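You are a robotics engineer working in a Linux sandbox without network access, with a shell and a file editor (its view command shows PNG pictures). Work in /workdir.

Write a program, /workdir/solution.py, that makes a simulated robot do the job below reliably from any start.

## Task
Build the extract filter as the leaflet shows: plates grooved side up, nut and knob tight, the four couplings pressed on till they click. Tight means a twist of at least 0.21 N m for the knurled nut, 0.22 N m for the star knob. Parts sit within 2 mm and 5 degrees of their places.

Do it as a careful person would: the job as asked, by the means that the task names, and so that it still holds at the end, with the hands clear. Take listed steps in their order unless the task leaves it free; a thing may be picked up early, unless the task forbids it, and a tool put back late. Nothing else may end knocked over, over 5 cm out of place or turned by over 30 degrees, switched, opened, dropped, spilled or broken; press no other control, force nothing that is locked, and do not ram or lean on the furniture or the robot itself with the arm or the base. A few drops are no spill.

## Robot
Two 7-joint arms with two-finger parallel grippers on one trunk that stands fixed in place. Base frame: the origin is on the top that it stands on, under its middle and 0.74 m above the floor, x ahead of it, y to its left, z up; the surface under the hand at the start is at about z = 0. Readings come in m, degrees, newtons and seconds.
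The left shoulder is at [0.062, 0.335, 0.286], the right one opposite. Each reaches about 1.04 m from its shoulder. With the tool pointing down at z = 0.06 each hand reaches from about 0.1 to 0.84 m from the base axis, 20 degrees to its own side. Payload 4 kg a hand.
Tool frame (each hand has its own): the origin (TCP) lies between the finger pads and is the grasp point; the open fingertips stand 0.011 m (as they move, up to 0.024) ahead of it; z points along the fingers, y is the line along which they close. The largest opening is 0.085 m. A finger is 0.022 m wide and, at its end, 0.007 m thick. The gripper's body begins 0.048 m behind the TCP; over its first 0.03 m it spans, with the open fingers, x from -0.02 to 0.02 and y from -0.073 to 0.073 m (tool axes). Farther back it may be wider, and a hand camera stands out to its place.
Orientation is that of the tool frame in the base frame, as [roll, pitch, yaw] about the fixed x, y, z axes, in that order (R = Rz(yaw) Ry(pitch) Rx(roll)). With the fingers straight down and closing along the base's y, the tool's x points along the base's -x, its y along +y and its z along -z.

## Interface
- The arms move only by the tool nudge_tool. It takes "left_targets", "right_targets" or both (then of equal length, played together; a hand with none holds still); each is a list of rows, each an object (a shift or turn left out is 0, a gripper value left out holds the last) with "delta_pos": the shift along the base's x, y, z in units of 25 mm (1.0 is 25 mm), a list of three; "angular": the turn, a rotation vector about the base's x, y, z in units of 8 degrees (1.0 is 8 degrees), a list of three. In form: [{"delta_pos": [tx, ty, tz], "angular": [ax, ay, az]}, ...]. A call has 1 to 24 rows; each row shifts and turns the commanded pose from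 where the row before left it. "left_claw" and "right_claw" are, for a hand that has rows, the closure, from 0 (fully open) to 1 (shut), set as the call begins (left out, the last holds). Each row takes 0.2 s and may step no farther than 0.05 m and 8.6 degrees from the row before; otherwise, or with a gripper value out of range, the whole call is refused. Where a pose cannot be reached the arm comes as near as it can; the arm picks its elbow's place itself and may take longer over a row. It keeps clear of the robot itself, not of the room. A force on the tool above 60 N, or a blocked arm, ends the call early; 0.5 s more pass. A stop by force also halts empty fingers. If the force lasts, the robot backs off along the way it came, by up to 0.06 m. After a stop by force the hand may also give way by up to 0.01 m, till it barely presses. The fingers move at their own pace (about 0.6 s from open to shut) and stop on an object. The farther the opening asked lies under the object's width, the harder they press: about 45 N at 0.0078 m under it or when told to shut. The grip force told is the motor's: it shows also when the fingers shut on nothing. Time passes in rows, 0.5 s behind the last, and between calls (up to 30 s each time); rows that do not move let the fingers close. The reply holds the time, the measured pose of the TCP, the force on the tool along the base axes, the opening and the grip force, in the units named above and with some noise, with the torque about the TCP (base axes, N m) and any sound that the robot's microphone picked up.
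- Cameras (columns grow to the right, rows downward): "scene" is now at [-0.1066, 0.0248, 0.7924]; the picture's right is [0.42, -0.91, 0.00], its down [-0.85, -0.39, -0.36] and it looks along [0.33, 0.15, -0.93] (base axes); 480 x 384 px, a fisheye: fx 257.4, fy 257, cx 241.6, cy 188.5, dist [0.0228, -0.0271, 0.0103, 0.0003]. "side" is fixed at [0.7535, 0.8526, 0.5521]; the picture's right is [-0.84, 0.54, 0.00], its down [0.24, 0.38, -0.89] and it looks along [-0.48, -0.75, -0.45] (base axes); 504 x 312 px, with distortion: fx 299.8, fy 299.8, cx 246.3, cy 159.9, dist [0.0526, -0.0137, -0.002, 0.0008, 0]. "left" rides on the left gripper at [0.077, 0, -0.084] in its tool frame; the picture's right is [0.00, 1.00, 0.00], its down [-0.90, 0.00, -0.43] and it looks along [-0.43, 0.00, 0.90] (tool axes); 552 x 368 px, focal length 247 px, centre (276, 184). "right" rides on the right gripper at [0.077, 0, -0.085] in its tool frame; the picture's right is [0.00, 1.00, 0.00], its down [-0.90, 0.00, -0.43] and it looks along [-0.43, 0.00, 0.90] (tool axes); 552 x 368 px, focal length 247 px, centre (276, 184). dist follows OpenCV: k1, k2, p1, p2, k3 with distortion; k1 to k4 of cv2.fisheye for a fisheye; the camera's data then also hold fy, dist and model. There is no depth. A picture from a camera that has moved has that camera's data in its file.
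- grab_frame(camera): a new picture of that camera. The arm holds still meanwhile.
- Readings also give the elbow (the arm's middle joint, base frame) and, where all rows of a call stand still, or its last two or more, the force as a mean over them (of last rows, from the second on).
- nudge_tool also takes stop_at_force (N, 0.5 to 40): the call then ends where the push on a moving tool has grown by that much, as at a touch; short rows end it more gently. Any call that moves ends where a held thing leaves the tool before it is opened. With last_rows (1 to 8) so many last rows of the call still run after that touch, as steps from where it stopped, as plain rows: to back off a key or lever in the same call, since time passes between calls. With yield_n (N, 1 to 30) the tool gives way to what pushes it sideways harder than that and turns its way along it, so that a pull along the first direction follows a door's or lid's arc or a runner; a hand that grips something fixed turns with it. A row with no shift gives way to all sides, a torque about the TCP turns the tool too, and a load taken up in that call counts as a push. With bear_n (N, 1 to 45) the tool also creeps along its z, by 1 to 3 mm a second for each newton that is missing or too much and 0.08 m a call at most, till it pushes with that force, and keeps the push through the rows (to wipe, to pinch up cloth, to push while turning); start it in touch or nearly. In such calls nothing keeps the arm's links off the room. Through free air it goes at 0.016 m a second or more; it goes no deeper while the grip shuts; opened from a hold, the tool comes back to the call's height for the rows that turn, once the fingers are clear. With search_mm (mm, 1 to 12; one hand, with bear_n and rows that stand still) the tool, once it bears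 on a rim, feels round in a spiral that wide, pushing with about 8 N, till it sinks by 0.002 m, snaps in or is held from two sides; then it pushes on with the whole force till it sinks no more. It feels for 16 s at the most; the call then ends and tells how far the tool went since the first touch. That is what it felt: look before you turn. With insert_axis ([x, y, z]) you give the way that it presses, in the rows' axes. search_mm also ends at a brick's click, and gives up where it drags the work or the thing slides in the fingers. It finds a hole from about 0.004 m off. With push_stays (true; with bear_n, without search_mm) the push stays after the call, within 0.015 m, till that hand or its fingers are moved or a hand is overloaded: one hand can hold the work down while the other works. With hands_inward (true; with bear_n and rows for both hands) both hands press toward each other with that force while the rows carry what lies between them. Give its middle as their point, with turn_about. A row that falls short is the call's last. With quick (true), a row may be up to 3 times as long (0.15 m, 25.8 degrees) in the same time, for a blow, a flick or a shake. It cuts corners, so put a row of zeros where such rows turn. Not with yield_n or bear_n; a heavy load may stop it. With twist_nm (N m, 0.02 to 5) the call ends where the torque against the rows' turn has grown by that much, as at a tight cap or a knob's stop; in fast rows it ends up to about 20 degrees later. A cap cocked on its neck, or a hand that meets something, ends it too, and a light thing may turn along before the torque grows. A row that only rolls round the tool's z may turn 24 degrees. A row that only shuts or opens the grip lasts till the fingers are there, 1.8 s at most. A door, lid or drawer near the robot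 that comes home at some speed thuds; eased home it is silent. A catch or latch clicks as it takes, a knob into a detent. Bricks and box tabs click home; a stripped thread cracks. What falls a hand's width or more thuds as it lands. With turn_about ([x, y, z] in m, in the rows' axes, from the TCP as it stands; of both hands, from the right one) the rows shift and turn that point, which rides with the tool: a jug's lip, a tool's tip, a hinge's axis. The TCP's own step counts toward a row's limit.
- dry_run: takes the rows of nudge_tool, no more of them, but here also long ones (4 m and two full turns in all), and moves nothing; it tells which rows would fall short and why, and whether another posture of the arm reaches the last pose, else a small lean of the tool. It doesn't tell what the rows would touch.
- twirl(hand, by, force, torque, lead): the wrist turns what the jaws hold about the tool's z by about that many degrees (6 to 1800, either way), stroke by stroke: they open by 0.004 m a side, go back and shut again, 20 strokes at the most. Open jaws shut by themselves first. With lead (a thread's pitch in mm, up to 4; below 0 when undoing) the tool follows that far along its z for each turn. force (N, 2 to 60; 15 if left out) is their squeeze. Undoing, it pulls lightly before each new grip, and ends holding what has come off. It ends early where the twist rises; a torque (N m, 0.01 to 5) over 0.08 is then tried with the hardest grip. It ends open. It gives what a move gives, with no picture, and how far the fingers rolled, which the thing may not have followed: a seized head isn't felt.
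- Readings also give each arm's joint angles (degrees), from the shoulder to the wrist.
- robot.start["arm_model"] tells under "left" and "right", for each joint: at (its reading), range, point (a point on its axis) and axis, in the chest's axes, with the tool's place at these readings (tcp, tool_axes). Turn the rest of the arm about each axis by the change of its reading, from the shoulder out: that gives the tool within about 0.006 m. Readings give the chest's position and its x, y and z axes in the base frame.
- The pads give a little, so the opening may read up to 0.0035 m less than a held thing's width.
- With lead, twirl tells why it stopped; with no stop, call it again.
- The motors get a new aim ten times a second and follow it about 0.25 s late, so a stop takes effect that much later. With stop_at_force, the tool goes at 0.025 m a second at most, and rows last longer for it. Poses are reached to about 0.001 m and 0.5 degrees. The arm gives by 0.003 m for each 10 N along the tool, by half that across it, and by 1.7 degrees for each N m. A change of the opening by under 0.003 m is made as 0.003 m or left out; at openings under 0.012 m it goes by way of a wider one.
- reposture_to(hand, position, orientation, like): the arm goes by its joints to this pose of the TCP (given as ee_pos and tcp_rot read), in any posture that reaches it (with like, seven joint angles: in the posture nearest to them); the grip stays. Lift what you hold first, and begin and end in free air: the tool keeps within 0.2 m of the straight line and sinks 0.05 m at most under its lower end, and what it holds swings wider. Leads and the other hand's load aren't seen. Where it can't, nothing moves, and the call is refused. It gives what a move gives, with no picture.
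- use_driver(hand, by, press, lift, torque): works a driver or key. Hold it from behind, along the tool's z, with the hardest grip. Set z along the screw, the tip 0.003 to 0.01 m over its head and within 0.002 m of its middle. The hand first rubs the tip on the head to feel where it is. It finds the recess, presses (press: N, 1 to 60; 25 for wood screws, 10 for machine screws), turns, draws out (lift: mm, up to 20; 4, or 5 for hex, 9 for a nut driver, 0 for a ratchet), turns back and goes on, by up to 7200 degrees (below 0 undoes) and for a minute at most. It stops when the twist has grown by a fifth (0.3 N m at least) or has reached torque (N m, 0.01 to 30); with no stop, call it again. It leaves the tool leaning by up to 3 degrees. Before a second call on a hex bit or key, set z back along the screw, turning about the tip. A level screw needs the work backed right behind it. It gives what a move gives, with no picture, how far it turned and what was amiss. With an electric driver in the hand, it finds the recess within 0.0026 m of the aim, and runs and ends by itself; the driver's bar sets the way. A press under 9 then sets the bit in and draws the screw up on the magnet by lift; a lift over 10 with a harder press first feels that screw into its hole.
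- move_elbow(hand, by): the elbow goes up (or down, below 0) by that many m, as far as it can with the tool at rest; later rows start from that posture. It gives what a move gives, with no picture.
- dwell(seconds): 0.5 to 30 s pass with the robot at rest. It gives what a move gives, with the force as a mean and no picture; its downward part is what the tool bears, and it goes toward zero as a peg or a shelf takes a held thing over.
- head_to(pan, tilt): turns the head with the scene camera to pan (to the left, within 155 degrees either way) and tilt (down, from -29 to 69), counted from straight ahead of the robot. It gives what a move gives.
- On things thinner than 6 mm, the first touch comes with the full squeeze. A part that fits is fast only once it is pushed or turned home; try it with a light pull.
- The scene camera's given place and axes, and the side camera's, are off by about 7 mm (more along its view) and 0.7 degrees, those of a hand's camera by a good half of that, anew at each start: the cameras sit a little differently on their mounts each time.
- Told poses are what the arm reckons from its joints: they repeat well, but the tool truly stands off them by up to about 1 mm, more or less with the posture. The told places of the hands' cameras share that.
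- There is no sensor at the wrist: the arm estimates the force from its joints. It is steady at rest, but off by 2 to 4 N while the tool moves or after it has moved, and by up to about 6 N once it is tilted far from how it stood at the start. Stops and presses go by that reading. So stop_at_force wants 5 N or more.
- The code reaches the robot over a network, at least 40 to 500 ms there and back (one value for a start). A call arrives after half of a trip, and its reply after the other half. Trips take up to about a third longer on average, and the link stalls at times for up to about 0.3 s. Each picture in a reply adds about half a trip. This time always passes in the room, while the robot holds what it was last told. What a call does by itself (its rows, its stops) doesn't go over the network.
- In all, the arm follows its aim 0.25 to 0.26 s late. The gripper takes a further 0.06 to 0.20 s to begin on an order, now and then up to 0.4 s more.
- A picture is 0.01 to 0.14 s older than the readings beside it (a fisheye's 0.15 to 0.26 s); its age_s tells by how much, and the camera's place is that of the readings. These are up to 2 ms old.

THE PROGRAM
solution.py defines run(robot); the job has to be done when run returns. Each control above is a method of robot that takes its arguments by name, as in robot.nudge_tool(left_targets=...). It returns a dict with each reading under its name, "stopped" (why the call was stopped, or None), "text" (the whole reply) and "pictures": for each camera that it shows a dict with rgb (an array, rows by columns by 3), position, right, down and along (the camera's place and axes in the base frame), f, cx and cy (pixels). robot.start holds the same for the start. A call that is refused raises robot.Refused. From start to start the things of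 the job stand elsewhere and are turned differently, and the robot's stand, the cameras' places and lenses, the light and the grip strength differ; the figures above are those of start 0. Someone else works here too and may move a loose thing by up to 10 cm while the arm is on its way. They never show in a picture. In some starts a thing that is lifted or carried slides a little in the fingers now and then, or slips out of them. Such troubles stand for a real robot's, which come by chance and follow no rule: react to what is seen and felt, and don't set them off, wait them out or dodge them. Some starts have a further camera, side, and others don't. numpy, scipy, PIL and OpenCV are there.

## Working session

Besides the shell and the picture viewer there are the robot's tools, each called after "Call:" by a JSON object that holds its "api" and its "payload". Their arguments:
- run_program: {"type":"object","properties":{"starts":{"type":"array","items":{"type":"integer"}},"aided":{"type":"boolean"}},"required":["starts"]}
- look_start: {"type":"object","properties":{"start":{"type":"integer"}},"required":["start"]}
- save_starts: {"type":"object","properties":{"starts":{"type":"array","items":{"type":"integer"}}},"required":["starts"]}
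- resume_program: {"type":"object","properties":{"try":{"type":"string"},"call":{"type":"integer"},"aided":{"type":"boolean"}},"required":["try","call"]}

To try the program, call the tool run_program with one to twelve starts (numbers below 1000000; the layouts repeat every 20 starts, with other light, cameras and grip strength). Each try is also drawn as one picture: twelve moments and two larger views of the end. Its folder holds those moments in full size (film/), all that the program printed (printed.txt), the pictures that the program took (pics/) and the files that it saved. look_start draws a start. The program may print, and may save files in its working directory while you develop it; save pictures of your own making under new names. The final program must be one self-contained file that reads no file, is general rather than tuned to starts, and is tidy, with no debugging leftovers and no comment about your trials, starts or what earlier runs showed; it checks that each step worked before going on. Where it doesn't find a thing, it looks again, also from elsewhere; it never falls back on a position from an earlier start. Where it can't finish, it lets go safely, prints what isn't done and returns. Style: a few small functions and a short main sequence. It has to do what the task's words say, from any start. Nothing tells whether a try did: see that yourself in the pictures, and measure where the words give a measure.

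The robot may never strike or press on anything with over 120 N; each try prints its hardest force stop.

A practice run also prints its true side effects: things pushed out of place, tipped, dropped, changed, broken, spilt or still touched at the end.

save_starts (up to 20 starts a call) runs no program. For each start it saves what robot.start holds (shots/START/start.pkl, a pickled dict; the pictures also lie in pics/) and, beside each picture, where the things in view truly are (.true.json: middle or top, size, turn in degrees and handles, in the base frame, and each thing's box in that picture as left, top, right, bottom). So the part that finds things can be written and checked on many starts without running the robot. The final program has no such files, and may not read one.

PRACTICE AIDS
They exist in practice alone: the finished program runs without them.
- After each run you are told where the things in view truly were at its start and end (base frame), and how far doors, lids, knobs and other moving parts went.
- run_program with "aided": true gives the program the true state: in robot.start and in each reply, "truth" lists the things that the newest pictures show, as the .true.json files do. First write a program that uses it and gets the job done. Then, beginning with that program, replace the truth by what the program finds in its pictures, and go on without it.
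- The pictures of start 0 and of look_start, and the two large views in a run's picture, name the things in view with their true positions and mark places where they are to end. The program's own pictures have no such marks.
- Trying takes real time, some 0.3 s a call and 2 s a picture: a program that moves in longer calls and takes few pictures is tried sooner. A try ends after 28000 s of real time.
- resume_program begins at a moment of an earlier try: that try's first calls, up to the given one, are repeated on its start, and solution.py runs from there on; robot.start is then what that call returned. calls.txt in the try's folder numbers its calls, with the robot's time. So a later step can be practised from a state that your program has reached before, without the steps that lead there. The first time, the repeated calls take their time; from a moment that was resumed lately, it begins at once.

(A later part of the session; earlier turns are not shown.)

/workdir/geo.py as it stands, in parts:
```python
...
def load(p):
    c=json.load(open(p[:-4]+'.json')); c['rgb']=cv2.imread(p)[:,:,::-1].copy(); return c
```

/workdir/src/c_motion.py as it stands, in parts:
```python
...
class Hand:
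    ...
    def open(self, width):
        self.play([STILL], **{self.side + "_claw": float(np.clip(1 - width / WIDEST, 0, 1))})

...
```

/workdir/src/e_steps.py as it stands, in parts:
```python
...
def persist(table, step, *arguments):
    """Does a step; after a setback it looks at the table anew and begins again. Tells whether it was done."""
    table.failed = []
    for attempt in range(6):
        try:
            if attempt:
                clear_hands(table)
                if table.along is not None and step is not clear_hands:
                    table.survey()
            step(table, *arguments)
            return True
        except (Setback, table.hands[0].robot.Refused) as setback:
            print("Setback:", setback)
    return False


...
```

```bash
cd /workdir && cat src/b_vision.py; cat dev/log.py; cat sh.sh lg.sh; cat tmp/pl.py; ls; ls tries 2>/dev/null | tail -15
```

```text
# ---------------------------------------------------------------- seeing

class Picture:
    """A picture of a hand's camera."""

    def __init__(self, shot, hand):
        self.hand, self.rgb, self.scores = hand, shot["rgb"], None
        self.focal, self.centre = shot["f"], np.array([shot["cx"], shot["cy"]])
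        self.told_position = np.array(shot["position"])
        self.told_axes = Rotation.from_matrix(np.array([shot["right"], shot["down"], shot["along"]]).T).as_matrix()

    def pose(self):
        mount = self.hand.mount
        return (self.told_position + self.told_axes @ mount[:3],
                self.told_axes @ Rotation.from_rotvec(mount[3:]).as_matrix())

    def project(self, points):
        position, axes = self.pose()
        local = (points - position) @ axes
        return local[..., :2] / np.maximum(local[..., 2:], 1e-3) * self.focal + self.centre

    def locate(self, pixel, height):
        position, axes = self.pose()
        ray = axes @ np.append(pixel - self.centre, self.focal)
        return position + ray * (height - position[2]) / ray[2]

    def score(self, colour):
        """Above zero where the picture has that colour; the table's brown sets the white balance."""
        if self.scores is None:
            smooth = cv2.GaussianBlur(self.rgb.astype(np.float32), (0, 0), 0.7)
            red, light, blue = np.log((smooth + 8) / (self.hand.table_colour + 8)).astype(np.float32).transpose(2, 0, 1)
            warm, pink = red - blue + 0.3, red + blue - 2 * light - 0.02
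            tint = np.interp(light, [-0.7, -0.2, 0.25, 1.25], [0.24, 0.16, 0.16, 0.56])
            plain = np.minimum(tint - abs(warm), 0.2 - abs(pink))
            glare = (smooth[..., 1] - self.hand.table_colour[1]) / (255 - self.hand.table_colour[1]) - 0.75
            self.scores = {
                "table": np.min([0.16 - abs(warm - 0.33), 0.09 - abs(pink), light + 0.9, 0.4 - light], axis=0),
                "green": np.minimum(-0.27 - pink, -0.6 * pink - warm),
                "orange": np.min([warm - 0.51, 0.2 * warm - pink, 0.4 * warm + pink], axis=0),
                "brass": np.maximum(np.min([-0.22 - pink, -0.4 * warm - pink, warm + 0.4 * pink], axis=0), glare),
                "red": np.min([pink - 0.15, pink - 0.3 * warm, warm - 0.1], axis=0),
                "blue": np.minimum(-0.25 - warm, pink + 0.02),
                "tray": np.minimum(-0.2 - warm, 0.02 - pink),
                "pale": np.minimum(plain, 0.4 * (light - 0.05)),
                "grey": np.minimum(plain, 0.4 * (light + 0.35)),
                "dark": np.maximum(np.minimum(plain, 0.4 * (0.15 - light)), 0.4 * (-1 - light)),
            }
        return self.scores[colour]

    def sample(self, colour, pixels):
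        """The colour's score at these pixels; NaN outside the picture."""
        return map_coordinates(self.score(colour), [pixels[..., 1], pixels[..., 0]], order=1, cval=np.nan)

    def outline(self, part):
        """The part's outermost pixel in each direction."""
        pixels = self.project(part.points())
        return pixels[(pixels @ CIRCLE.T).argmax(axis=0)]

    def edges(self, part, reach):
        """Where the part's colour ends nearest to its outline, as extents in each direction; NaN where it doesn't."""
        outline, steps = self.outline(part), np.arange(-reach, reach + 0.1, 0.5)
        scores = self.sample(part.kind.colour, outline[:, None] + steps[:, None] * CIRCLE[:, None])
        inner, outer = scores[:, :-1], scores[:, 1:]
        ends = (inner > 0) & (outer <= 0)
        offsets = np.where(ends, steps[:-1] + 0.5 * inner / np.where(ends, inner - outer, 1), np.inf)
        nearest = offsets[np.arange(len(CIRCLE)), abs(offsets).argmin(axis=1)]
        return np.where(np.isfinite(nearest), (outline * CIRCLE).sum(axis=1) + nearest, np.nan)

    def misfit(self, part, edges):
        return (self.outline(part) * CIRCLE).sum(axis=1) - edges

    def pixels_per_metre(self, part):
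        return self.focal / np.linalg.norm(part.middle() - self.pose()[0])


def fit(picture, part, reach=0.004, level=True):
    """Slides the part's outline onto the picture's edges, on its level or else across the line of sight."""
    scale = picture.pixels_per_metre(part)
    slides = np.linalg.svd([UP if level else part.middle() - picture.pose()[0]])[2][1:] / scale
    for pixels in (max(3, reach * scale), 3):
        edges = picture.edges(part, pixels)
        found = np.isfinite(edges)
        if found.sum() < 10:
            return replace(part, match=0)
        *slide, swell = least_squares(lambda p: picture.misfit(part.moved(p[:2] @ slides), edges)[found] + p[2],
                                      np.zeros(3), loss="soft_l1", f_scale=0.3, xtol=1e-3, ftol=1e-3).x
        part = part.moved(slide @ slides)
    agreeing = abs(picture.misfit(part, edges) + np.clip(swell, -0.7, 0.7)) < 0.6 + 0.0012 * scale
    in_picture = np.isfinite(picture.sample(part.kind.colour, picture.outline(part) + 2 * CIRCLE))
    return replace(part, match=agreeing.sum() / max(in_picture.sum(), agreeing.sum(), 30))


def laid_out(picture, kind, middle):
    """The part whose middle lies there; a tail points where its barb hides the table."""
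    if not kind.lies:
        part = Part(kind, np.zeros(3))
        return part.moved(middle - part.middle())
    directions = np.array([heading(angle) for angle in range(0, 360, 5)])
    barbs = middle + directions[:, None] * np.linspace(0.018, 0.034, 9)[:, None]
    covered = np.nan_to_num(np.clip(0.03 - picture.sample("table", picture.project(barbs)), 0, 0.12)).mean(axis=1)
    weights = np.clip(covered - 0.6 * covered.max(), 0, None) * (directions @ directions[covered.argmax()] > 0.8)
    axis = weights @ directions + 1e-9 * X
    axis /= np.linalg.norm(axis)
    return Part(kind, middle - 0.012 * axis, axis)


def spot(picture, kind, floor=0.0):
    """Things of that kind which the picture shows on this level."""
    mask = (picture.score(kind.colour) > 0).astype(np.uint8)
    height = floor + (kind.width / 2 if kind.lies else Part(kind, np.zeros(3)).middle()[2])
    parts = []
    for contour in cv2.findContours(mask, cv2.RETR_EXTERNAL, cv2.CHAIN_APPROX_SIMPLE)[0]:
        blob = cv2.moments(cv2.convexHull(contour))
        if blob["m00"] < 25:
            continue
        middle = picture.locate(np.array([blob["m10"], blob["m01"]]) / blob["m00"], height)
        if np.linalg.norm(middle - picture.pose()[0]) > 0.75:
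            continue
        part = laid_out(picture, kind, middle)
        if 0.4 < blob["m00"] / (1 + cv2.contourArea(picture.outline(part).astype(np.float32))) < 1.8:
            part = fit(picture, part)
            parts.append(fit(picture, laid_out(picture, kind, part.middle())) if kind.lies else part)
    return [part for part in parts if part.match > 0.5]


def ground_share(picture, pixels, colour):
    ground = picture.sample(colour, pixels)
    return (ground > -0.02).sum() / max(1, np.isfinite(ground).sum())


def stands_free(picture, part):
    """Whether the table, or for a pad on its peg the tray, shows around the part, as it doesn't around a drawing."""
    around = picture.outline(part) + (2 + 0.006 * picture.pixels_per_metre(part)) * CIRCLE
    return ground_share(picture, around, "tray" if part.kind is PAD else "table") > 0.4


def is_there(picture, part):
    """Whether the picture shows the part's outline, or at least something that hides the ground within it."""
    outline = picture.outline(part)
    within = outline + 0.35 * (outline.mean(axis=0) - outline)
    seen = fit(picture, part, 0.006, level=False)
    return (seen.match > 0.3 and apart(seen, part) < 0.004
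            or ground_share(picture, within, "tray" if part.kind is PAD else "table") < 0.2)


def gather(pictures, wanted, known=()):
    """The wanted parts: first those that are where they were known to be, then those that the pictures agree about."""
    kinds = set(wanted) | ({STRAY_PAD} if PAD in wanted else set())
    sightings = [part for picture in pictures for kind in kinds
                 for part in spot(picture, kind, PEG_SEAT * (kind is PAD)) if stands_free(picture, part)]

    def near(part, others):
        return [other for other in others if other.kind is part.kind and apart(other, part) < 0.012]

    def support(part):
        return (bool(near(part, known)), part.kind is not STRAY_PAD,
                sum(other.match**3 for other in near(part, sightings)) + part.match)

    parts, missing = [], list(wanted)
    for part in sorted(sightings, key=support, reverse=True):
        kind = PAD if part.kind is STRAY_PAD else part.kind
        if kind in missing and all(apart(part, other) > 0.02 for other in parts):
            parts.append(part)
            missing.remove(kind)
    return parts


def table_colour(pictures):
    """The median colour of the ground in front of the robot."""
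    ground = np.array([[x, y, 0] for x in np.arange(0, 0.45, 0.01) for y in np.arange(-0.4, 0.5, 0.01)])
    colours = []
    for picture in pictures:
        columns, rows = picture.project(ground).astype(int).T
        seen = (columns >= 0) & (columns < picture.rgb.shape[1]) & (rows >= 0) & (rows < picture.centre[1])
        colours.append(picture.rgb[rows[seen], columns[seen]])
    return np.median(np.vstack(colours), axis=0)




# ---- development logging
np.set_printoptions(suppress=True, precision=4, linewidth=200)
import time as _time
_LOG = open('log.txt', 'w'); _N = [0]
def _log(*a): print(_N[0], *a, file=_LOG, flush=True)
def _wrap(owner, name, show):
    f = getattr(owner, name) if not isinstance(owner, dict) else owner[name]
    def g(*a, **k):
        r = f(*a, **k); _log(name, *show(r, *a, **k)); return r
    owner.__setitem__(name, g) if isinstance(owner, dict) else setattr(owner, name, g)
def _yt(ax): return 'yaw %d tilt %d' % (bearing(ax[:, 1]) - 90, np.degrees(np.arctan2(ax[2, 0], -ax[2, 2])))
def _st(h):
    r = h.reply; s = h.side
    return [s[0], r['time_s'], h.position, _yt(h.axes), 'F', r[s + '_contact_force'], 'op', h.opening, r[s + '_finger_force'], ('foot %s' % h.held().foot) if h.load else '', str(r['stopped'] or '')[:60], r.get('heard', '')]
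_wrap(Hand, 'play', lambda r, h, rows, **k: _st(h) + [len(rows), list(k)])
_wrap(Hand, 'reposture', lambda r, h, *a: _st(h) + [h.joints])
_wrap(Hand, 'travel', lambda r, h, p, ax, b: [h.joints, h.posture(p, ax)[0].round()])
_G = globals()
_wrap(_G, 'taking', lambda r, t, parts, e: [round(r[0], 1)] + ([r[1].side, r[2].kind.name, r[2].foot, _yt(r[3])] if np.isfinite(r[0]) else []))
_wrap(_G, 'placing', lambda r, t, h, s, l: [h.side, round(r[0], 1), _yt(r[1])])
_wrap(_G, 'calibrate', lambda r, h, *a: [h.side, h.mount[:3] * 1000, np.degrees(h.mount[3:]), bearing(r)])
_wrap(Table, 'sight_rod', lambda r, t, h, p: [h.side, h.rod])
_wrap(_G, 'gather', lambda r, *a: ['\n   %s %s %d %.2f' % (p.kind.name, p.foot, bearing(p.axis), p.match) for p in r])
_wrap(Table, 'take_stock', lambda r, t, p: ['rod', t.rod, 'edge %.3f' % (t.furniture[0][1] + .5), 'leaflet', np.array(t.furniture[2])[:4]])
_fit = fit
def fit(picture, part, *a, **k):
    import sys
    r = _fit(picture, part, *a, **k); who = sys._getframe(1).f_code.co_name
    if who not in ('spot', 'calibrate', '<listcomp>'):
        _log('fit', who, part.kind.name, r.foot, 'shift mm', ((r.foot - part.foot) * 1000).round(1), 'match %.2f' % r.match)
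        im = picture.rgb[:, :, ::-1].copy(); cv2.polylines(im, [(picture.outline(r) * 16).astype('i4')], True, (255, 0, 255), 1, cv2.LINE_AA, 4)
        cv2.imwrite('fit_%03d.jpg' % _N[0], im)
    return r
_run = run
def run(robot):
    class Counting:
        def __getattr__(s, n):
            f = getattr(robot, n)
            if n in ('start', 'Refused'): return f
            def g(**k):
                _N[0] += 1; r = f(**k)
                if n == 'twirl': _log('twirl', r.get('fingers rolled'), r['stopped'], r[k['hand'] + '_ee_pos'], r.get('heard', ''))
                return r
            return g
    _print = print
    def p(*a, **k):
        if 'file' not in k: _print(_N[0], *a); _print(_N[0], '!!!', *a, file=_LOG, flush=True)
        else: _print(*a, **k)
    _G['print'] = p
    _run(Counting())
_persist = persist
def persist(table, step, *a):
    ok = _persist(table, step, *a)
    if not ok: print('SKIPPED', a[0].name if a else step.__name__)
    return ok or bool(a)
#!/bin/bash
# sh.sh run start from to
./lg.sh $1_start$2 $3 $4 | grep -v ' taking ' | sed -E "s/ play / /; s/yaw (-?[0-9]+) tilt (-?[0-9]+)/\1\/\2/; s/\['[a-z]+_claw'\]/claw/; s/'bear_n', 'search_mm', 'insert_axis'/feel/; s/ \[\]$//" | cut -c1-${W:-150}; echo
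#!/bin/bash
# lg.sh run from to
cut -c1-220 runs/$1*/log.txt | sed -E 's/stopped in row ([0-9]+) \([a-z]+ hand\): (.{14}).*( [0-9]+ \[.*)/STOP\1 \2\3/; s/stop_at_force/saf/; s/  +/ /g' | awk -v a=$2 -v b=$3 '$1+0>=a && $1+0<=b && $0 !~ /^ / && $2!="placing"'
exec(open('tmp/rp.py').read())
import time
def yt(ax): return '%d/%d' % (round(bearing(ax[:, 1]) - 90), round(np.degrees(np.arctan2(ax[2, 0], -ax[2, 2]))))
def table_of(st,run='021'):
    class R: start=pickle.load(open('shots/%d/start.pkl'%(st%20),'rb'))
    t=Table(R); PP,log=open_run('%s_start%d'%(run,st)); P=[PP[k] for k in sorted(PP)[:6]]
    t.rod,t.along=find_base(P); t.take_stock(P)
    for h in t.hands: h.rod_axes=placing(t,h,Part(GREEN,at_height(t.rod,STACK_SEAT)),50)[1]
    return t,P
if __name__=='__main__':
  for st in map(int,sys.argv[2:]):
    t,P=table_of(st,sys.argv[1]); t0=time.time()
    F=np.array(t.furniture); print(st,'rod',t.rod[:2],round(bearing(t.along),1),'edge-rod %.3f'%(F[0,1]+.5-t.rod[1]),'leaflet',F[2,:2]-.08*F[2,2:4],round(bearing(F[2,2:4])),len(t.loose),'disc %.2f cap %.2f'%tuple([p.match for p in t.loose if p.kind is k][0] for k in (DISC,CAP)))
    z=.036; out=[]
    for k in KIT:
        seat=at_height(t.rod+PORTS.get(k,0)*t.along,{NUT:.122,BELL:.028,WASHER:.163,KNOB:.177}.get(k,.032 if k in PORTS else z)); z+=k.height
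        pl={(h,l):placing(t,h,Part(k,seat),l) for h in t.hands for l in k.leans}
        parts=[p for p in t.loose if p.kind is k]
        d=taking(t,parts,lambda h,l:min(pl.get((h,l),(0,))[0],12 if l==k.leans[0] or k.lies else 7))
        s=k.name.split()[-1][:4]+':'
        if np.isfinite(d[0]): s+='%s%d(%s)'%(d[1].side[0],d[0],yt(d[3]))
        if d[0]<EASY:
            d=taking(t,parts,lambda h,l:30); s+='**%s%d(%s)@%s'%(d[1].side[0],d[0],yt(d[3]),d[2].foot[:2].round(2))
        if '**' in s or d[0]<7: out.append(s)
        t.loose.remove(d[2])
        if k is BELL: t.fixed += [box(t.rod, 0.15, .037), box(t.rod, 0.2, 0.02)]
        if k in PORTS:
            t.fixed.append(part_box(Part(k,seat))); top=Part(FINGERTIPS,seat+k.height*UP)
            e,ax=max((placing(t, d[1], top, lean) for lean in (0, 15, -15, 30)), key=lambda way: min(way[0], 8))
            if k.lies: out.append('top %d %s'%(e,yt(ax)))
    print('   ',' '.join(out),round(time.time()-t0))
build.sh
crop.py
dev
geo.py
lg.sh
lib0.py
mont.py
old
pics
runs
sh.sh
shots
solution.py
src
src_021
start0
sub.py
tmp
```

```bash
cd /workdir && for s in 30 31 32 33 34 35 36 37 38 39 24 27; do echo "== $s: $(grep '!!!' runs/022_start$s/log.txt | sed 's/!!! //; s/Setback: //; s/the //g' | cut -c1-50 | tr '\n' ';')"; done
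```

```text
== 30: 479 red tail is not in fingers;525 left arm found no way to its place;597 left hand did not reach its place;636 left arm found no way to its place;659 left hand did not reach its place;687 blue tail is out of reach;709 left hand did not reach its place;737 blue tail is out of reach;737 SKIPPED blue tail;
== 31: 
== 32: 534 red tail did not click;559 no red tail is to be seen;575 no red tail is to be seen;599 no red tail is to be seen;618 no red tail is to be seen;642 no red tail is to be seen;642 SKIPPED red tail;
== 33: 107 left arm found no way to its place;523 left hand did not reach its place;
== 34: 242 left hand did not reach its place;276 hand did not get down to green plate;562 right hand did not reach its place;589 no red tail is to be seen;605 red tail is out of reach;629 no red tail is to be seen;645 red tail is out of reach;669 no red tail is to be seen;669 SKIPPED red tail;
== 35: 483 left arm found no way to its place;542 hand did not get down to red tail;566 hand did not get down to red tail;592 red tail is out of reach;608 red tail is out of reach;632 red tail is out of reach;652 right hand did not reach its place;652 SKIPPED red tail;
== 36: 24 right arm found no way to its place;73 right arm found no way to its place;122 right arm found no way to its place;171 right arm found no way to its place;220 right arm found no way to its place;269 right arm found no way to its place;269 SKIPPED get_bearings;273 Not fitted: green plate, filter pad, orange pl;
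== 37: 155 right arm found no way to its place;423 bell did not go down to its place;
== 38: 109 left arm found no way to its place;142 left arm found no way to its place;508 left arm found no way to its place;541 left arm found no way to its place;566 left arm found no way to its place;599 left arm found no way to its place;624 left arm found no way to its place;657 left arm found no way to its place;657 SKIPPED star knob;692 left arm found no way to its place;698 left arm found no way to its place;704 left arm found no way to its place;710 left arm found no way to its place;716 left arm found no way to its place;722 left arm found no way to its place;722 SKIPPED drain cap;723 drain cap is not in fingers;804 blue tail is not in fingers;
== 39: 
== 24: 352 knurled nut has moved;578 red tail did not click;596 no red tail is to be seen;620 red tail is out of reach;636 no red tail is to be seen;660 red tail is out of reach;676 no red tail is to be seen;676 SKIPPED red tail;
== 27: 
```

```bash
cd /workdir && python3 - <<'E'
import json,glob
for st in range(20):
    f=sorted(glob.glob('shots/%d/pics/*.true.json'%st))
    T={}
    for g in f:
        d=json.load(open(g))
        L=d if isinstance(d,list) else d.get('things',d)
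        for t in L:
            T[t['name']]=t
    if st==0: print(list(T)); print(T[list(T)[0]])
E
```

```text
['outlet plate', 'filter pad', 'inlet plate', 'pressure disc', 'filter bell', 'sealing washer', 'knurled nut', 'star knob', 'inlet tail']
{'name': 'outlet plate', 'centre': [0.112, -0.044, 0.005], 'size': [0.058, 0.058, 0.01], 'yaw': -75.0, 'tilt': 0, 'foot_top_z': [0.0, 0.01], 'box': [250, 153, 265, 161]}
```

```bash
cd /workdir && for s in 30 31 32 33 34 35 37 38 39 24 27; do echo "$s: travels $(grep -c ' travel ' runs/022_start$s/log.txt) repost $(grep -c ' reposture ' runs/022_start$s/log.txt) calls $(wc -l < runs/022_start$s/calls.txt)"; done; python3 - <<'E'
import re,glob,numpy as np
D=[]
for f in glob.glob('/workdir/runs/022_start*/log.txt'):
    for l in open(f):
        if ' travel ' in l:
            a,b=[np.array(x.split(),float) for x in re.findall(r'\[([^\]]*)\]',l)]
            D.append(a-b)
D=abs(np.array(D)); print(len(D)); print(np.percentile(D,[50,90,99,100],axis=0).round())
E
grep -h ' reposture ' runs/022_start3[0-5]/log.txt | sed -E 's/F \[.*op/op/; s/  +/ /g' | cut -c1-170 | head -20
```

```text
30: travels 149 repost 9 calls 738
31: travels 82 repost 8 calls 605
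32: travels 122 repost 10 calls 680
33: travels 92 repost 7 calls 628
34: travels 150 repost 2 calls 701
35: travels 130 repost 9 calls 688
37: travels 93 repost 6 calls 641
38: travels 171 repost 10 calls 851
39: travels 73 repost 8 calls 565
24: travels 137 repost 6 calls 727
27: travels 74 repost 6 calls 565
1394
[[ 13.   1.  17.   1.   4.   1.   4.]
 [ 29.   5.  41.   1.  21.   7.  18.]
 [ 46.  11.  55.   2.  45.  20.  35.]
 [ 59.  24.  64.   3.  66.  58. 355.]]
20 reposture r 49.6 [0.2944 0.1066 0.2999] yaw 60 tilt 0 op 0.0852 0.0 [ 54.9 26.9 -11.1 73.1 5. 80.6 174.6]
304 reposture r 697.5 [ 0.4198 -0.2599 0.3735] yaw -269 tilt 50 op 0.0768 0.1 [ 41.1 24.4 1.1 83.4 37.2 105.8 -130.6]
317 reposture r 732.4 [0.2955 0.1064 0.3129] yaw -29 tilt 49 op 0.0576 39.9 foot [0.2886 0.1104 0.2908] [ 33.9 36.6 -3.4 74.3 -42.7 92.7 120.5]
425 reposture l 1331.2 [0.3877 0.1936 0.3018] yaw 59 tilt 15 op 0.0621 0.1 [ 7.5 10.5 -2.9 98. -14.2 77.1 113.6]
511 reposture l 1559.1 [0.046 0.444 0.2999] yaw -24 tilt -39 op 0.0396 0.1 [-128.5 1.4 6.4 121.1 -12.9 95.5 -16.9]
588 reposture l 1739.2 [0.2901 0.2351 0.2999] yaw -89 tilt 0 op 0.0 35.9 [ 23.7 -6.9 1.2 114.4 0.3 72.7 -112.7]
605 reposture l 1784.9 [0.3399 0.5605 0.3998] yaw 89 tilt 12 op 0.0399 0.0 [-45.5 12.7 1.6 76.2 -8.6 100. 136.3]
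664 reposture l 1923.1 [0.3398 0.5606 0.4 ] yaw -269 tilt 12 op 0.0405 0.1 [-45. 12.7 2.1 76.2 -8.6 100. 136.2]
714 reposture l 2038.5 [0.3398 0.5598 0.3996] yaw 89 tilt 12 op 0.0396 0.0 [-46. 12.8 0.7 76.1 -8.4 100.1 135.9]
84 reposture r 177.6 [0.2985 0.0078 0.3034] yaw -19 tilt 50 op 0.0573 48.3 foot [0.2909 0.0106 0.2868] [ 28.1 35. -1.3 79.2 -35.7 101. 135.3]
226 reposture l 435.1 [0.2983 0.0124 0.3129] yaw 20 tilt 49 op 0.0568 48.0 foot [0.2904 0.0095 0.2908] [ 28. 32.9 1.7 80.8 -35.6 102.8 137.4]
459 reposture l 1257.7 [0.3526 0.5045 0.3001] yaw -49 tilt 14 op 0.0616 0.1 [ -17.3 8.8 1.4 100.2 14. 76.9 -115.3]
471 reposture l 1282.1 [0.2879 0.0806 0.2999] yaw 59 tilt 14 op 0.044 43.5 foot [0.2906 0.0851 0.2471] [ 33.4 3.7 -0.5 106.2 -15.6 69.8 91.5]
538 reposture l 1443.2 [0.2898 0.1343 0.2994] yaw -90 tilt 0 op 0.0 39.5 [ 65.3 -0.4 25. 108.4 0.3 71.8 -130.3]
566 reposture r 1501.0 [ 0.4409 -0.3301 0.3684] yaw -261 tilt -35 op 0.0405 0.0 [-23.4 18.6 0.4 82.9 -29.7 97.6 -57.1]
578 reposture r 1523.5 [ 0.306 -0.1237 0.3005] yaw -29 tilt 54 op 0.022 45.3 foot [ 0.2906 -0.1148 0.2783] [ 7.5 29.9 -3. 93.4 -31.6 101.5 145.9]
594 reposture r 1557.0 [ 0.2902 -0.1148 0.3002] yaw 89 tilt 0 op 0.0 39.2 [ 49.4 2.2 6.9 105.7 -0.2 72.4 -132.5]
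4 reposture r 15.3 [ 0.3402 -0.5601 0.4499] yaw -90 tilt 11 op 0.0853 0.0 [-47.2 13.5 -0.9 65.9 -8.4 109.2 134. ]
64 reposture l 149.7 [ 0.2958 -0.0859 0.3134] yaw 19 tilt 50 op 0.0563 45.7 foot [ 0.2889 -0.0884 0.2904] [ 34.3 39.8 -3.3 68.2 -39. 101.1 125.3]
155 reposture r 335.0 [ 0.4431 -0.578 0.3004] yaw 50 tilt 50 op 0.076 0.0 [ -6.1 36.6 2. 76.6 39.7 96.8 -128. ]
```

```bash
cd /workdir && W=135 ./sh.sh 022 32 514 534; W=135 ./sh.sh 022 39 520 562 | grep -v -e travel -e fit | tail -32
```

```text
514 r 1474.0 [0.2831 0.0515 0.2282] -249/50 F [2.4, 1.8, -1.4] op 0.022 41.4 foot [0.2891 0.035 0.2044] 24
515 r 1476.0 [0.2832 0.0519 0.1276] -249/50 F [2.6, 2.2, -2.0] op 0.022 41.0 foot [0.2892 0.0354 0.1038] 3
516 r 1478.2 [0.2835 0.0517 0.0873] -249/49 F [2.9, 2.0, -1.5] op 0.022 40.8 foot [0.2896 0.0353 0.0634] 1 ['saf']
516 travel [ 88.9 64.2 26.8 66.4 7.3 91.9 -140.1] [ 77. 63. -0. 65. 25. 96. -154.]
517 fit line_up red tail [0.2892 0.036 0.0632] shift mm [-0.4 0.6 -0.2] match 0.56
518 r 1479.2 [0.2848 0.0518 0.0808] -250/49 F [2.0, 2.0, -1.7] op 0.022 41.7 foot [0.2902 0.036 0.0567] 1
519 r 1480.2 [0.2846 0.0515 0.0708] -249/49 F [1.6, 2.2, -1.3] op 0.022 41.6 foot [0.29 0.0357 0.0467] 1 ['saf']
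520 r 1482.3 [0.284 0.0517 0.0644] -250/50 F [1.9, 1.7, -0.6] op 0.022 41.3 foot [0.2894 0.0358 0.0404] STOP6 the force on t 6 ['saf']
521 r 1483.5 [0.284 0.0517 0.0644] -250/50 F [2.1, 1.5, -0.7] op 0.0345 0.1 1 claw
522 r 1484.5 [0.2842 0.052 0.1251] -249/49 F [1.9, 1.3, -1.6] op 0.0345 0.1 2
523 r 1485.8 [0.2842 0.0514 0.1251] -250/49 F [2.0, 1.3, -1.3] op 0.0 39.3 1 claw
524 r 1486.8 [0.2843 0.0513 0.1351] -250/49 F [1.8, 2.1, -1.6] op 0.0 38.8 1
526 r 1494.0 [0.2898 0.035 0.1349] -90/0 F [-0.4, 0.8, -1.5] op 0.0 39.2 30
526 travel [ 39.2 31.2 -26.9 103.6 18.4 49.3 15.1] [ 58. 28. -0. 104. 0. 47. 32.]
527 r 1495.3 [0.2902 0.0359 0.118 ] -90/0 F [0.3, 0.8, -0.4] op 0.0 39.4 1 ['saf']
528 r 1499.1 [0.2913 0.0403 0.1101] -89/0 F [0.5, 0.3, 1.4] op 0.0 39.1 STOP14 the force on t 14 ['saf']
529 r 1499.9 [0.2901 0.0356 0.1179] -89/0 F [0.1, 0.4, -1.2] op 0.0 39.2 1
530 r 1503.5 [0.2901 0.0362 0.1098] -89/0 F [-0.5, -0.1, 1.4] op 0.0 39.1 STOP14 the force on t 14 ['saf']
531 r 1504.4 [0.2893 0.0345 0.1177] -90/0 F [0.2, 0.5, -1.7] op 0.0 39.2 1
532 r 1508.0 [0.2899 0.036 0.1097] -89/0 F [0.5, -0.7, 2.0] op 0.0 39.2 STOP14 the force on t 14 ['saf']
533 r 1508.8 [0.2891 0.0349 0.1177] -89/0 F [0.5, -1.6, -1.0] op 0.0 39.1 1
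534 r 1510.4 [0.2896 0.0335 0.1564] -89/0 F [1.2, 0.5, -0.4] op 0.0 39.7 1
534 !!! Setback: the red tail did not click

528 l 1426.1 [0.2913 0.1332 0.1052] -89/0 F [-1.2, -0.5, 2.5] op 0.0 41.5 STOP14 the force on t 14 ['saf']
529 l 1426.9 [0.2901 0.1367 0.1182] -90/0 F [-0.8, 0.0, 0.3] op 0.0 41.2 1
530 l 1427.8 [0.2897 0.1363 0.1584] -90/0 F [-2.6, -1.5, 1.3] op 0.0 41.2 1
531 l 1429.1 [0.2897 0.1364 0.1581] -90/0 F [-2.9, -1.8, -0.5] op 0.0399 0.1 1 claw
533 l 1436.5 [0.5509 0.2656 0.1481] 37/-35 F [-3.5, -0.1, 2.4] op 0.0399 0.0 31
534 l 1439.1 [0.5494 0.2667 0.0982] 37/-35 F [-3.1, -1.5, 2.6] op 0.0399 0.0 2 ['saf']
536 l 1441.5 [0.5518 0.2655 0.0581] 37/-34 F [-0.3, -0.4, 1.5] op 0.0399 0.1 1 ['saf']
537 l 1443.3 [0.5522 0.2662 0.0287] 37/-34 F [-2.3, -0.9, 2.8] op 0.0399 0.1 1 ['saf']
539 l 1445.0 [0.5523 0.2662 0.0289] 37/-34 F [-2.4, -0.9, 2.9] op 0.0221 48.7 1 claw
540 l 1445.9 [0.5525 0.2658 0.0688] 37/-34 F [-1.8, -2.0, 2.4] op 0.0221 47.8 foot [0.5694 0.2786 0.0509] 1
541 l 1447.6 [0.5518 0.2659 0.2688] 37/-34 F [-0.9, 0.9, 1.2] op 0.0221 47.9 foot [0.5687 0.2788 0.2509] 5
542 l 1452.8 [ 0.3063 -0.107 0.2683] 30/54 F [-1.4, 0.8, 1.0] op 0.0216 47.4 foot [ 0.2909 -0.1159 0.247 ] 23
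543 l 1454.0 [ 0.3053 -0.1054 0.1555] 30/54 F [1.0, 1.3, 1.3] op 0.0216 47.7 foot [ 0.2899 -0.1144 0.1342] 3
544 l 1457.4 [ 0.305 -0.1056 0.0849] 29/54 F [0.8, 0.6, 1.1] op 0.0216 47.9 foot [ 0.2895 -0.1144 0.0636] 2 ['saf']
546 l 1458.5 [ 0.3089 -0.1061 0.0768] 30/55 F [-0.8, -2.2, 0.8] op 0.0216 47.9 foot [ 0.2907 -0.1162 0.0566] 1
547 l 1459.5 [ 0.308 -0.1045 0.0666] 30/55 F [-1.3, 0.6, 1.6] op 0.0216 47.8 foot [ 0.2898 -0.1146 0.0464] 1 ['saf']
548 l 1461.3 [ 0.3088 -0.1049 0.0639] 30/55 F [-0.6, 1.1, 1.8] op 0.0216 47.4 foot [ 0.2905 -0.115 0.0438] STOP6 the force on t 6 ['saf
549 l 1467.4 [ 0.3055 -0.1071 0.0563] 29/56 F [0.5, 0.7, 1.2] op 0.0216 47.5 foot [ 0.2868 -0.1173 0.0366] STOP2 it sank and be 2 ['bea
550 l 1468.6 [ 0.3054 -0.1071 0.0562] 29/56 F [0.2, 1.1, 0.2] op 0.0344 0.1 1 claw
551 l 1469.7 [ 0.3051 -0.1066 0.1165] 29/56 F [-0.3, 0.4, 0.1] op 0.0344 0.0 2
552 l 1470.9 [ 0.305 -0.1068 0.1161] 29/56 F [-0.2, 1.2, 0.5] op 0.0 40.7 1 claw
553 l 1471.8 [ 0.3059 -0.1068 0.1568] 29/56 F [0.1, 1.4, 1.9] op 0.0 41.0 1
554 l 1475.8 [ 0.2902 -0.1154 0.1564] -269/0 F [-0.9, 1.6, 2.0] op 0.0 41.1 17
555 l 1476.6 [ 0.2891 -0.115 0.1328] 89/0 F [-2.1, -0.8, 2.3] op 0.0 41.2 1
556 l 1477.8 [ 0.2904 -0.1154 0.1189] -269/0 F [1.2, 0.1, 1.1] op 0.0 41.5 1 ['saf']
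557 l 1481.5 [ 0.2919 -0.1194 0.1092] -269/0 F [-5.0, 3.1, 33.2] op 0.0 47.2 15 ['saf']
558 l 1482.3 [ 0.2892 -0.1146 0.108 ] 89/0 F [-1.9, -1.6, 14.6] op 0.0 47.3 1
559 l 1484.7 [ 0.2885 -0.1159 0.1042] 89/0 F [-6.3, 2.7, 39.4] op 0.0 46.9 snap 9 ['saf']
560 l 1485.5 [ 0.2886 -0.1155 0.1042] 89/0 F [-5.8, -3.9, 16.8] op 0.0 46.4 1
561 l 1486.3 [ 0.2905 -0.1089 0.1349] -269/-1 F [-1.7, 0.7, -0.1] op 0.0 41.8 1
562 l 1490.2 [ 0.2908 -0.1095 0.2163] -269/-1 F [-0.9, 0.6, 0.2] op 0.0 41.2 2 ['saf']
```

```bash
cd /workdir && ls runs/022_start39 | grep -v fit_ ; for s in 30 31 32 33 34 35 37 38 39 24 27; do echo "== $s"; ./sh.sh 022 $s 0 999 | grep -E 'snap' | sed -E 's/F \[[^]]*\] //; s/STOP[0-9]+ //' | cut -c1-130; done | grep -v '^$'
```

```text
calls.txt
film
film.png
log.txt
pics
printed.txt
solution.py
== 30
== 31
487 l 1342.2 [0.2908 0.0845 0.0977] -229/0 op 0.0 38.8 snap 14 ['saf']
541 l 1449.5 [0.2922 0.1328 0.104 ] -90/0 op 0.0 38.6 snap 15 ['saf']
597 r 1563.1 [ 0.291 -0.1136 0.1044] -269/0 op 0.0 39.0 snap 15 ['saf']
== 32
673 l 1752.6 [ 0.2896 -0.215 0.1046] -239/0 op 0.0 38.8 snap 10 ['saf']
== 33
623 l 1723.2 [0.2433 0.0316 0.1049] 89/0 op 0.0 31.5 snap 14 ['saf']
== 34
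529 l 1436.8 [0.2416 0.0334 0.0976] 50/0 op 0.0 49.5 snap 15 ['saf']
== 35
682 l 1810.2 [ 0.29 -0.2166 0.1039] -250/0 op 0.0 41.2 snap 9 ['saf']
== 37
587 r 1774.2 [0.2905 0.0356 0.1039] -90/0 op 0.0 46.1 snap 9 ['saf']
635 l 1873.0 [ 0.2918 -0.2153 0.1037] 89/0 op 0.0 46.2 snap 9 ['saf']
== 38
861 l 1881.1 [ 0.2438 -0.0654 0.104 ] 70/0 op 0.0 35.3 snap 10 ['saf']
== 39
468 l 1300.8 [0.2912 0.0852 0.0981] 50/0 op 0.0 46.6 snap 15 ['saf']
559 l 1484.7 [ 0.2885 -0.1159 0.1042] 89/0 op 0.0 46.9 snap 9 ['saf']
== 24
503 l 1478.8 [0.2892 0.1841 0.0979] -230/0 op 0.0 46.6 snap 14 ['saf']
719 r 1902.6 [ 0.2908 -0.0157 0.1039] -239/0 op 0.0 46.8 snap 9 ['saf']
== 27
531 l 1440.4 [0.2913 0.1346 0.1041] -90/0 op 0.0 37.8 snap 15 ['saf']
559 l 1494.5 [ 0.2908 -0.1178 0.1049] -239/0 op 0.0 38.1 snap 14 ['saf']
```

```bash
cd /workdir && for s in 30 31 32 33 34 35 37 38 39 24 27; do echo "== $s"; W=300 ./sh.sh 022 $s 440 999 | grep -E 'feel' | grep -E 'op 0.0(4|2)' | sed -E 's/F \[[^]]*\] //; s/STOP[0-9]+ //; s/foot \[ ?[-0-9.]+ +[-0-9.]+ +([0-9.]+) ?\]/foot \1/; s/\[ ?[-0-9.]+ +[-0-9.]+ +([0-9.]+) ?\]/\1/; s/ 2 \[feel\]//' | cut -d' ' -f1,4- | tr '\n' '|' | cut -c1-420; echo; done | grep -v '^$'; grep -h 'bear_n' runs/022_start31/calls.txt | tail -3 | cut -c1-300
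```

```text
== 30
== 31
478 0.086 60/13 op 0.044 43.4 foot 0.0325|479 0.0867 58/18 op 0.044 43.0 foot 0.0331|
== 32
== 33
481 0.0863 59/30 op 0.0424 35.2 foot 0.0335 it sank and be|
== 34
519 0.0859 46/14 op 0.0426 58.3 foot 0.0336|520 0.0859 45/10 op 0.0426 58.9 foot 0.0343|
== 35
463 0.0856 -239/14 op 0.0423 51.8 foot 0.0323|
== 37
531 0.0858 50/13 op 0.0428 53.8 foot 0.0329|
== 38
768 0.0586 79/56 op 0.022 35.7 foot 0.037 it sank and be|
== 39
458 0.086 48/9 op 0.0441 49.2 foot 0.0334|459 0.086 43/13 op 0.0441 49.2 foot 0.0329|
== 24
493 0.0858 48/17 op 0.0425 56.0 foot 0.0323|494 0.0856 50/14 op 0.0425 55.8 foot 0.0322|526 0.0679 -50/16 op 0.0216 49.3 foot 0.033 it sank and be 2 [feel|
== 27
```

```bash
cd /workdir && python3 - <<'E'
import re
for s in (30,31,32,33,34,35,37,38,39,24,27):
    out=[]
    for l in open('runs/022_start%d/log.txt'%s):
        if 'bear_n' in l and int(l.split()[0])>430:
            m=re.search(r'yaw (-?\d+) tilt (-?\d+).*op ([\d.]+) ([\d.]+) foot \[(.*?)\]',l)
            if m and float(m[3])<.05: out.append('%s %s/%s w%d z%.1f%s'%(l.split()[0],m[1],m[2],float(m[3])*1000,1000*float(m[5].split()[2]),' SNAP' if re.search(r'snap \d',l) else ''))
    print(s,' | '.join(out))
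E
```

```text
30 440 49/17 w44 z31.2 SNAP | 463 -39/42 w21 z32.1 SNAP
31 478 60/13 w44 z32.5 | 479 58/18 w44 z33.1 | 509 -50/13 w22 z31.8 SNAP | 585 -29/56 w22 z37.1
32 473 49/14 w42 z32.3 | 474 46/6 w42 z9.2 SNAP | 496 -129/13 w21 z31.8 SNAP | 663 19/56 w22 z39.7
33 481 59/30 w42 z33.5 | 482 58/31 w43 z30.0 SNAP | 505 -130/15 w21 z31.5 SNAP
34 519 46/14 w42 z33.6 | 520 45/10 w42 z34.3 | 552 -39/29 w22 z31.4 SNAP
35 463 -239/14 w42 z32.3 | 464 -240/11 w42 z29.4 SNAP | 533 -40/12 w21 z31.6 SNAP
37 531 50/13 w42 z32.9 | 532 50/8 w42 z19.0 SNAP | 557 -49/16 w21 z33.2 | 558 -50/14 w21 z28.4 SNAP
38 442 -201/1 w30 z123.4 | 674 49/16 w42 z32.0 SNAP | 768 79/56 w22 z37.0
39 458 48/9 w44 z33.4 | 459 43/13 w44 z32.9 | 491 -49/31 w22 z31.6 SNAP | 549 29/56 w21 z36.6
24 493 48/17 w42 z32.3 | 494 50/14 w42 z32.2 | 526 -50/16 w21 z33.0 | 527 -49/15 w21 z23.2 SNAP
27 471 50/16 w43 z30.8 SNAP | 494 -60/16 w21 z31.5 SNAP
```

```bash
cd /workdir && for s in 34 35; do grep -E ' taking ' runs/022_start$s/log.txt | grep tail | sed -E 's/  +/ /g' | awk '!s[$1]++ || 1' | uniq | head -12; done; W=135 ./sh.sh 022 35 537 543;  W=135 ./sh.sh 022 35 562 566; W=135 ./sh.sh 022 34 556 562; echo; W=135 ./sh.sh 022 30 468 479
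```

```text
46 taking -6.8 right red tail [ 0.1677 -0.0876 0.011 ] yaw -167 tilt 59
554 taking -85.5 left red tail [ 0.168 -0.0873 0.011 ] yaw 13 tilt 59
554 taking -7.8 right red tail [ 0.168 -0.0873 0.011 ] yaw -166 tilt 59
605 taking -73.3 left red tail [ 0.1676 -0.0839 0.011 ] yaw -180 tilt -29
605 taking -21.2 right red tail [ 0.1676 -0.0839 0.011 ] yaw 0 tilt -15
645 taking -75.8 left red tail [ 0.165 -0.0812 0.011 ] yaw -180 tilt -34
645 taking -16.1 right red tail [ 0.165 -0.0812 0.011 ] yaw 0 tilt -15
669 taking 12.5 right blue tail [0.4171 0.128 0.011 ] yaw -220 tilt 49
53 taking -7.2 right red tail [ 0.3449 -0.0744 0.011 ] yaw -63 tilt 59
53 taking -11.1 right red tail [ 0.3449 -0.0744 0.011 ] yaw -63 tilt -15
535 taking -8.2 right red tail [ 0.3447 -0.0742 0.011 ] yaw -64 tilt 59
560 taking -10.0 right red tail [ 0.3448 -0.0744 0.011 ] yaw -64 tilt 59
592 taking -14.5 right red tail [ 0.3449 -0.0743 0.011 ] yaw -244 tilt -40
608 taking -14.3 right red tail [ 0.3446 -0.0747 0.011 ] yaw -243 tilt -40
632 taking -14.2 right red tail [ 0.3452 -0.0743 0.011 ] yaw -245 tilt -40
648 taking -80.8 right red tail [ 0.3605 -0.0918 0.011 ] yaw -32 tilt -29
648 taking -11.7 right red tail [ 0.3605 -0.0918 0.011 ] yaw -212 tilt -40
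652 taking 13.7 left blue tail [0.0956 0.2052 0.011 ] yaw -213 tilt -40
537 r 1528.4 [ 0.2861 -0.1617 0.2537] -40/12 F [1.7, -0.9, -1.7] op 0.0408 0.1 3
538 r 1531.0 [ 0.3592 -0.1043 0.2535] -64/60 F [0.7, -0.9, 0.1] op 0.0408 0.2 9
539 r 1532.0 [ 0.3587 -0.1034 0.2232] -64/59 F [1.7, -0.9, 0.6] op 0.0408 0.1 1
540 r 1538.1 [ 0.36 -0.1049 0.0942] -64/59 F [3.3, -4.6, 2.1] op 0.0408 0.1 3 ['saf']
540 travel [ -7.8 51.4 -7.9 112.3 -51.1 63.9 160.3] [ -2. 51. -0. 113. -55. 68. 165.]
541 fit take red tail [ 0.345 -0.0749 0.011 ] shift mm [ 0.3 -0.7 0. ] match 0.88
541 fit take red tail [ 0.3451 -0.0749 0.011 ] shift mm [ 0. -0. 0.] match 0.81
542 r 1539.9 [ 0.3603 -0.1047 0.0882] -64/59 F [1.8, -2.7, -1.5] op 0.0405 0.1 STOP1 the force on t 1 ['saf']
542 !!! Setback: the hand did not get down to the red tail
543 l 1540.9 [0.3406 0.5605 0.3999] -269/12 F [0.7, -0.4, 1.4] op 0.0848 0.0 1 claw

562 r 1578.7 [ 0.3588 -0.1035 0.2539] -64/60 F [0.3, -0.6, -0.6] op 0.0396 0.0 18
563 r 1579.9 [ 0.3592 -0.1035 0.2233] -64/60 F [0.7, -0.2, 0.7] op 0.0396 0.1 1
564 r 1585.9 [ 0.3596 -0.1051 0.0939] -64/60 F [1.7, -3.0, 1.7] op 0.0396 0.0 3 ['saf']
564 travel [-15.2 53.4 -18.5 111.8 -44.9 58.2 154.6] [ -2. 51. -0. 113. -55. 68. 165.]
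565 fit take red tail [ 0.3453 -0.075 0.011 ] shift mm [ 0.6 -0.6 0. ] match 0.94
565 fit take red tail [ 0.3454 -0.0749 0.011 ] shift mm [-0.1 0. 0. ] match 0.96
566 r 1588.0 [ 0.3598 -0.1049 0.0825] -64/59 F [3.6, -3.7, -1.6] op 0.0396 0.0 STOP1 the force on t 1 ['saf']
566 !!! Setback: the hand did not get down to the red tail

556 r 1492.8 [ 0.2418 -0.1165 0.234 ] -39/29 F [-2.1, 0.3, 0.9] op 0.0403 0.0 3
558 r 1502.9 [ 0.1688 -0.0865 0.2339] -166/60 F [3.1, 2.5, -1.9] op 0.0403 0.1 44
559 r 1504.0 [ 0.1692 -0.0873 0.2765] -166/60 F [2.1, 1.5, -2.2] op 0.0403 0.0 3
560 reposture r 1521.1 [ 0.1697 -0.0869 0.3004] -166/59 F [1.5, 2.2, -2.5] op 0.0403 0.0 [ 123. 6. -7.1 136.3 52.2 81.2 -146.6]
561 r 1522.3 [ 0.1695 -0.0871 0.1828] -166/60 F [-0.4, 3.8, -1.3] op 0.0403 0.0 3
562 r 1523.4 [ 0.1676 -0.0851 0.1729] -166/60 F [2.8, 2.4, 0.7] op 0.0403 0.0 2 ['saf']
562 !!! Setback: the right hand did not reach its place


468 r 1445.9 [ 0.3412 -0.5606 0.4 ] -90/12 F [-0.5, 1.5, 0.3] op 0.0345 0.1 22
468 travel [-44.2 12.6 3.3 76.2 -9.1 99.8 136.4] [-46. 13. -0. 76. -8. 100. 136.]
470 l 1456.3 [0.4523 0.5711 0.0966] -126/49 F [2.0, -0.1, 2.5] op 0.0405 0.0 42
470 travel [ -3. 39.7 11.7 142.8 145.1 46.8 170.5] [-12. 40. 0. 143. 140. 52. 178.]
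471 fit take red tail [0.4706 0.5942 0.011 ] shift mm [ 0.3 -0.2 0. ] match 1.00
471 fit take red tail [0.4707 0.5941 0.011 ] shift mm [-0. -0. 0.] match 1.00
472 l 1459.8 [0.4536 0.5716 0.0564] -127/49 F [1.0, -0.2, 3.2] op 0.0405 0.0 1 ['saf']
473 l 1462.1 [0.4538 0.5711 0.0259] -127/50 F [1.6, -1.8, 3.4] op 0.0405 0.0 1 ['saf']
474 fit is_there red tail [0.4709 0.5941 0.011 ] shift mm [ 0.3 -0. 0. ] match 0.98
475 l 1464.8 [0.4539 0.571 0.026 ] -127/50 F [1.6, -1.8, 3.7] op 0.0219 48.1 1 claw
476 l 1466.2 [0.4538 0.5716 0.0659] -127/50 F [1.5, -1.9, 1.8] op 0.0219 47.8 foot [0.471 0.5944 0.0509] 1
477 l 1468.4 [0.4529 0.5722 0.125 ] -127/50 F [2.8, -2.1, 2.0] op 0.0219 48.4 foot [0.4701 0.595 0.11 ] 2
479 !!! Setback: the red tail is not in the fingers
```

```bash
cd /workdir && cat mont.py | head -20; ls shots/14/pics shots/15/pics | head -20; ls runs/022_start30/film runs/022_start30/pics | tail -5; sed -n '478,480p' runs/022_start30/calls.txt | cut -c1-250; grep -E '^47[89] ' runs/022_start30/log.txt | cut -c1-250
```

```text
import sys,cv2,numpy as np
# usage: mont.py out cols scale rot files...
out,cols,sc,rot=sys.argv[1],int(sys.argv[2]),float(sys.argv[3]),int(sys.argv[4])
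ims=[]
for f in sys.argv[5:]:
    a=cv2.imread(f)
    if rot: a=a[::-1,::-1]
    a=cv2.resize(a,None,fx=sc,fy=sc,interpolation=cv2.INTER_CUBIC)
    cv2.putText(a,f.split('/')[-1][:-4],(4,16),0,0.55,(0,255,255),1,cv2.LINE_AA)
    ims.append(a)
H=max(i.shape[0] for i in ims);W=max(i.shape[1] for i in ims)
ims=[np.pad(i,((0,H-i.shape[0]),(0,W-i.shape[1]),(0,0))) for i in ims]
while len(ims)%cols: ims.append(ims[0]*0)
cv2.imwrite(out,np.vstack([np.hstack(ims[i:i+cols]) for i in range(0,len(ims),cols)]))
shots/14/pics:
000_left.json
000_left.png
000_left.true.json
000_right.json
000_right.png
000_right.true.json
000_scene.json
000_scene.png
000_scene.true.json
000_side.json
000_side.png
000_side.true.json

shots/15/pics:
000_left.json
000_left.png
000_left.true.json
000_right.json
000_right.png
797_right.png
799_right.json
799_right.png
801_right.json
801_right.png
478 1475.0 s nudge_tool
479 1480.4 s nudge_tool
480 1484.6 s nudge_tool
479 !!! Setback: the red tail is not in the fingers
```

```bash
cd /workdir && ls runs/022_start34/pics | grep png | head -8 | tr '\n' ' '; ls runs/022_start30/pics | grep png | awk -F_ '$1>470 && $1<530' | tr '\n' ' '; grep -A4 -E '^50[0-9] gather|^49[0-9] gather' runs/022_start30/log.txt | cut -c1-100; python3 mont.py tmp/m.png 2 1 0 runs/022_start35/fit_541.jpg $(ls runs/022_start34/pics/*left.png | sed -n 4p)
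```

```text
000_left.png 000_right.png 000_scene.png 000_side.png 007_left.png 010_left.png 012_left.png 016_right.png 483_left.png 486_left.png 492_left.png 506_right.png 509_right.png 516_right.png 528_left.png 504 gather 
   blue tail [0.0591 0.2455 0.011 ] 19 1.00 
   red tail [0.0362 0.448  0.011 ] -24 0.98
504 placing left 3.6 yaw 50 tilt 49
504 placing left 4.2 yaw -260 tilt 54
```

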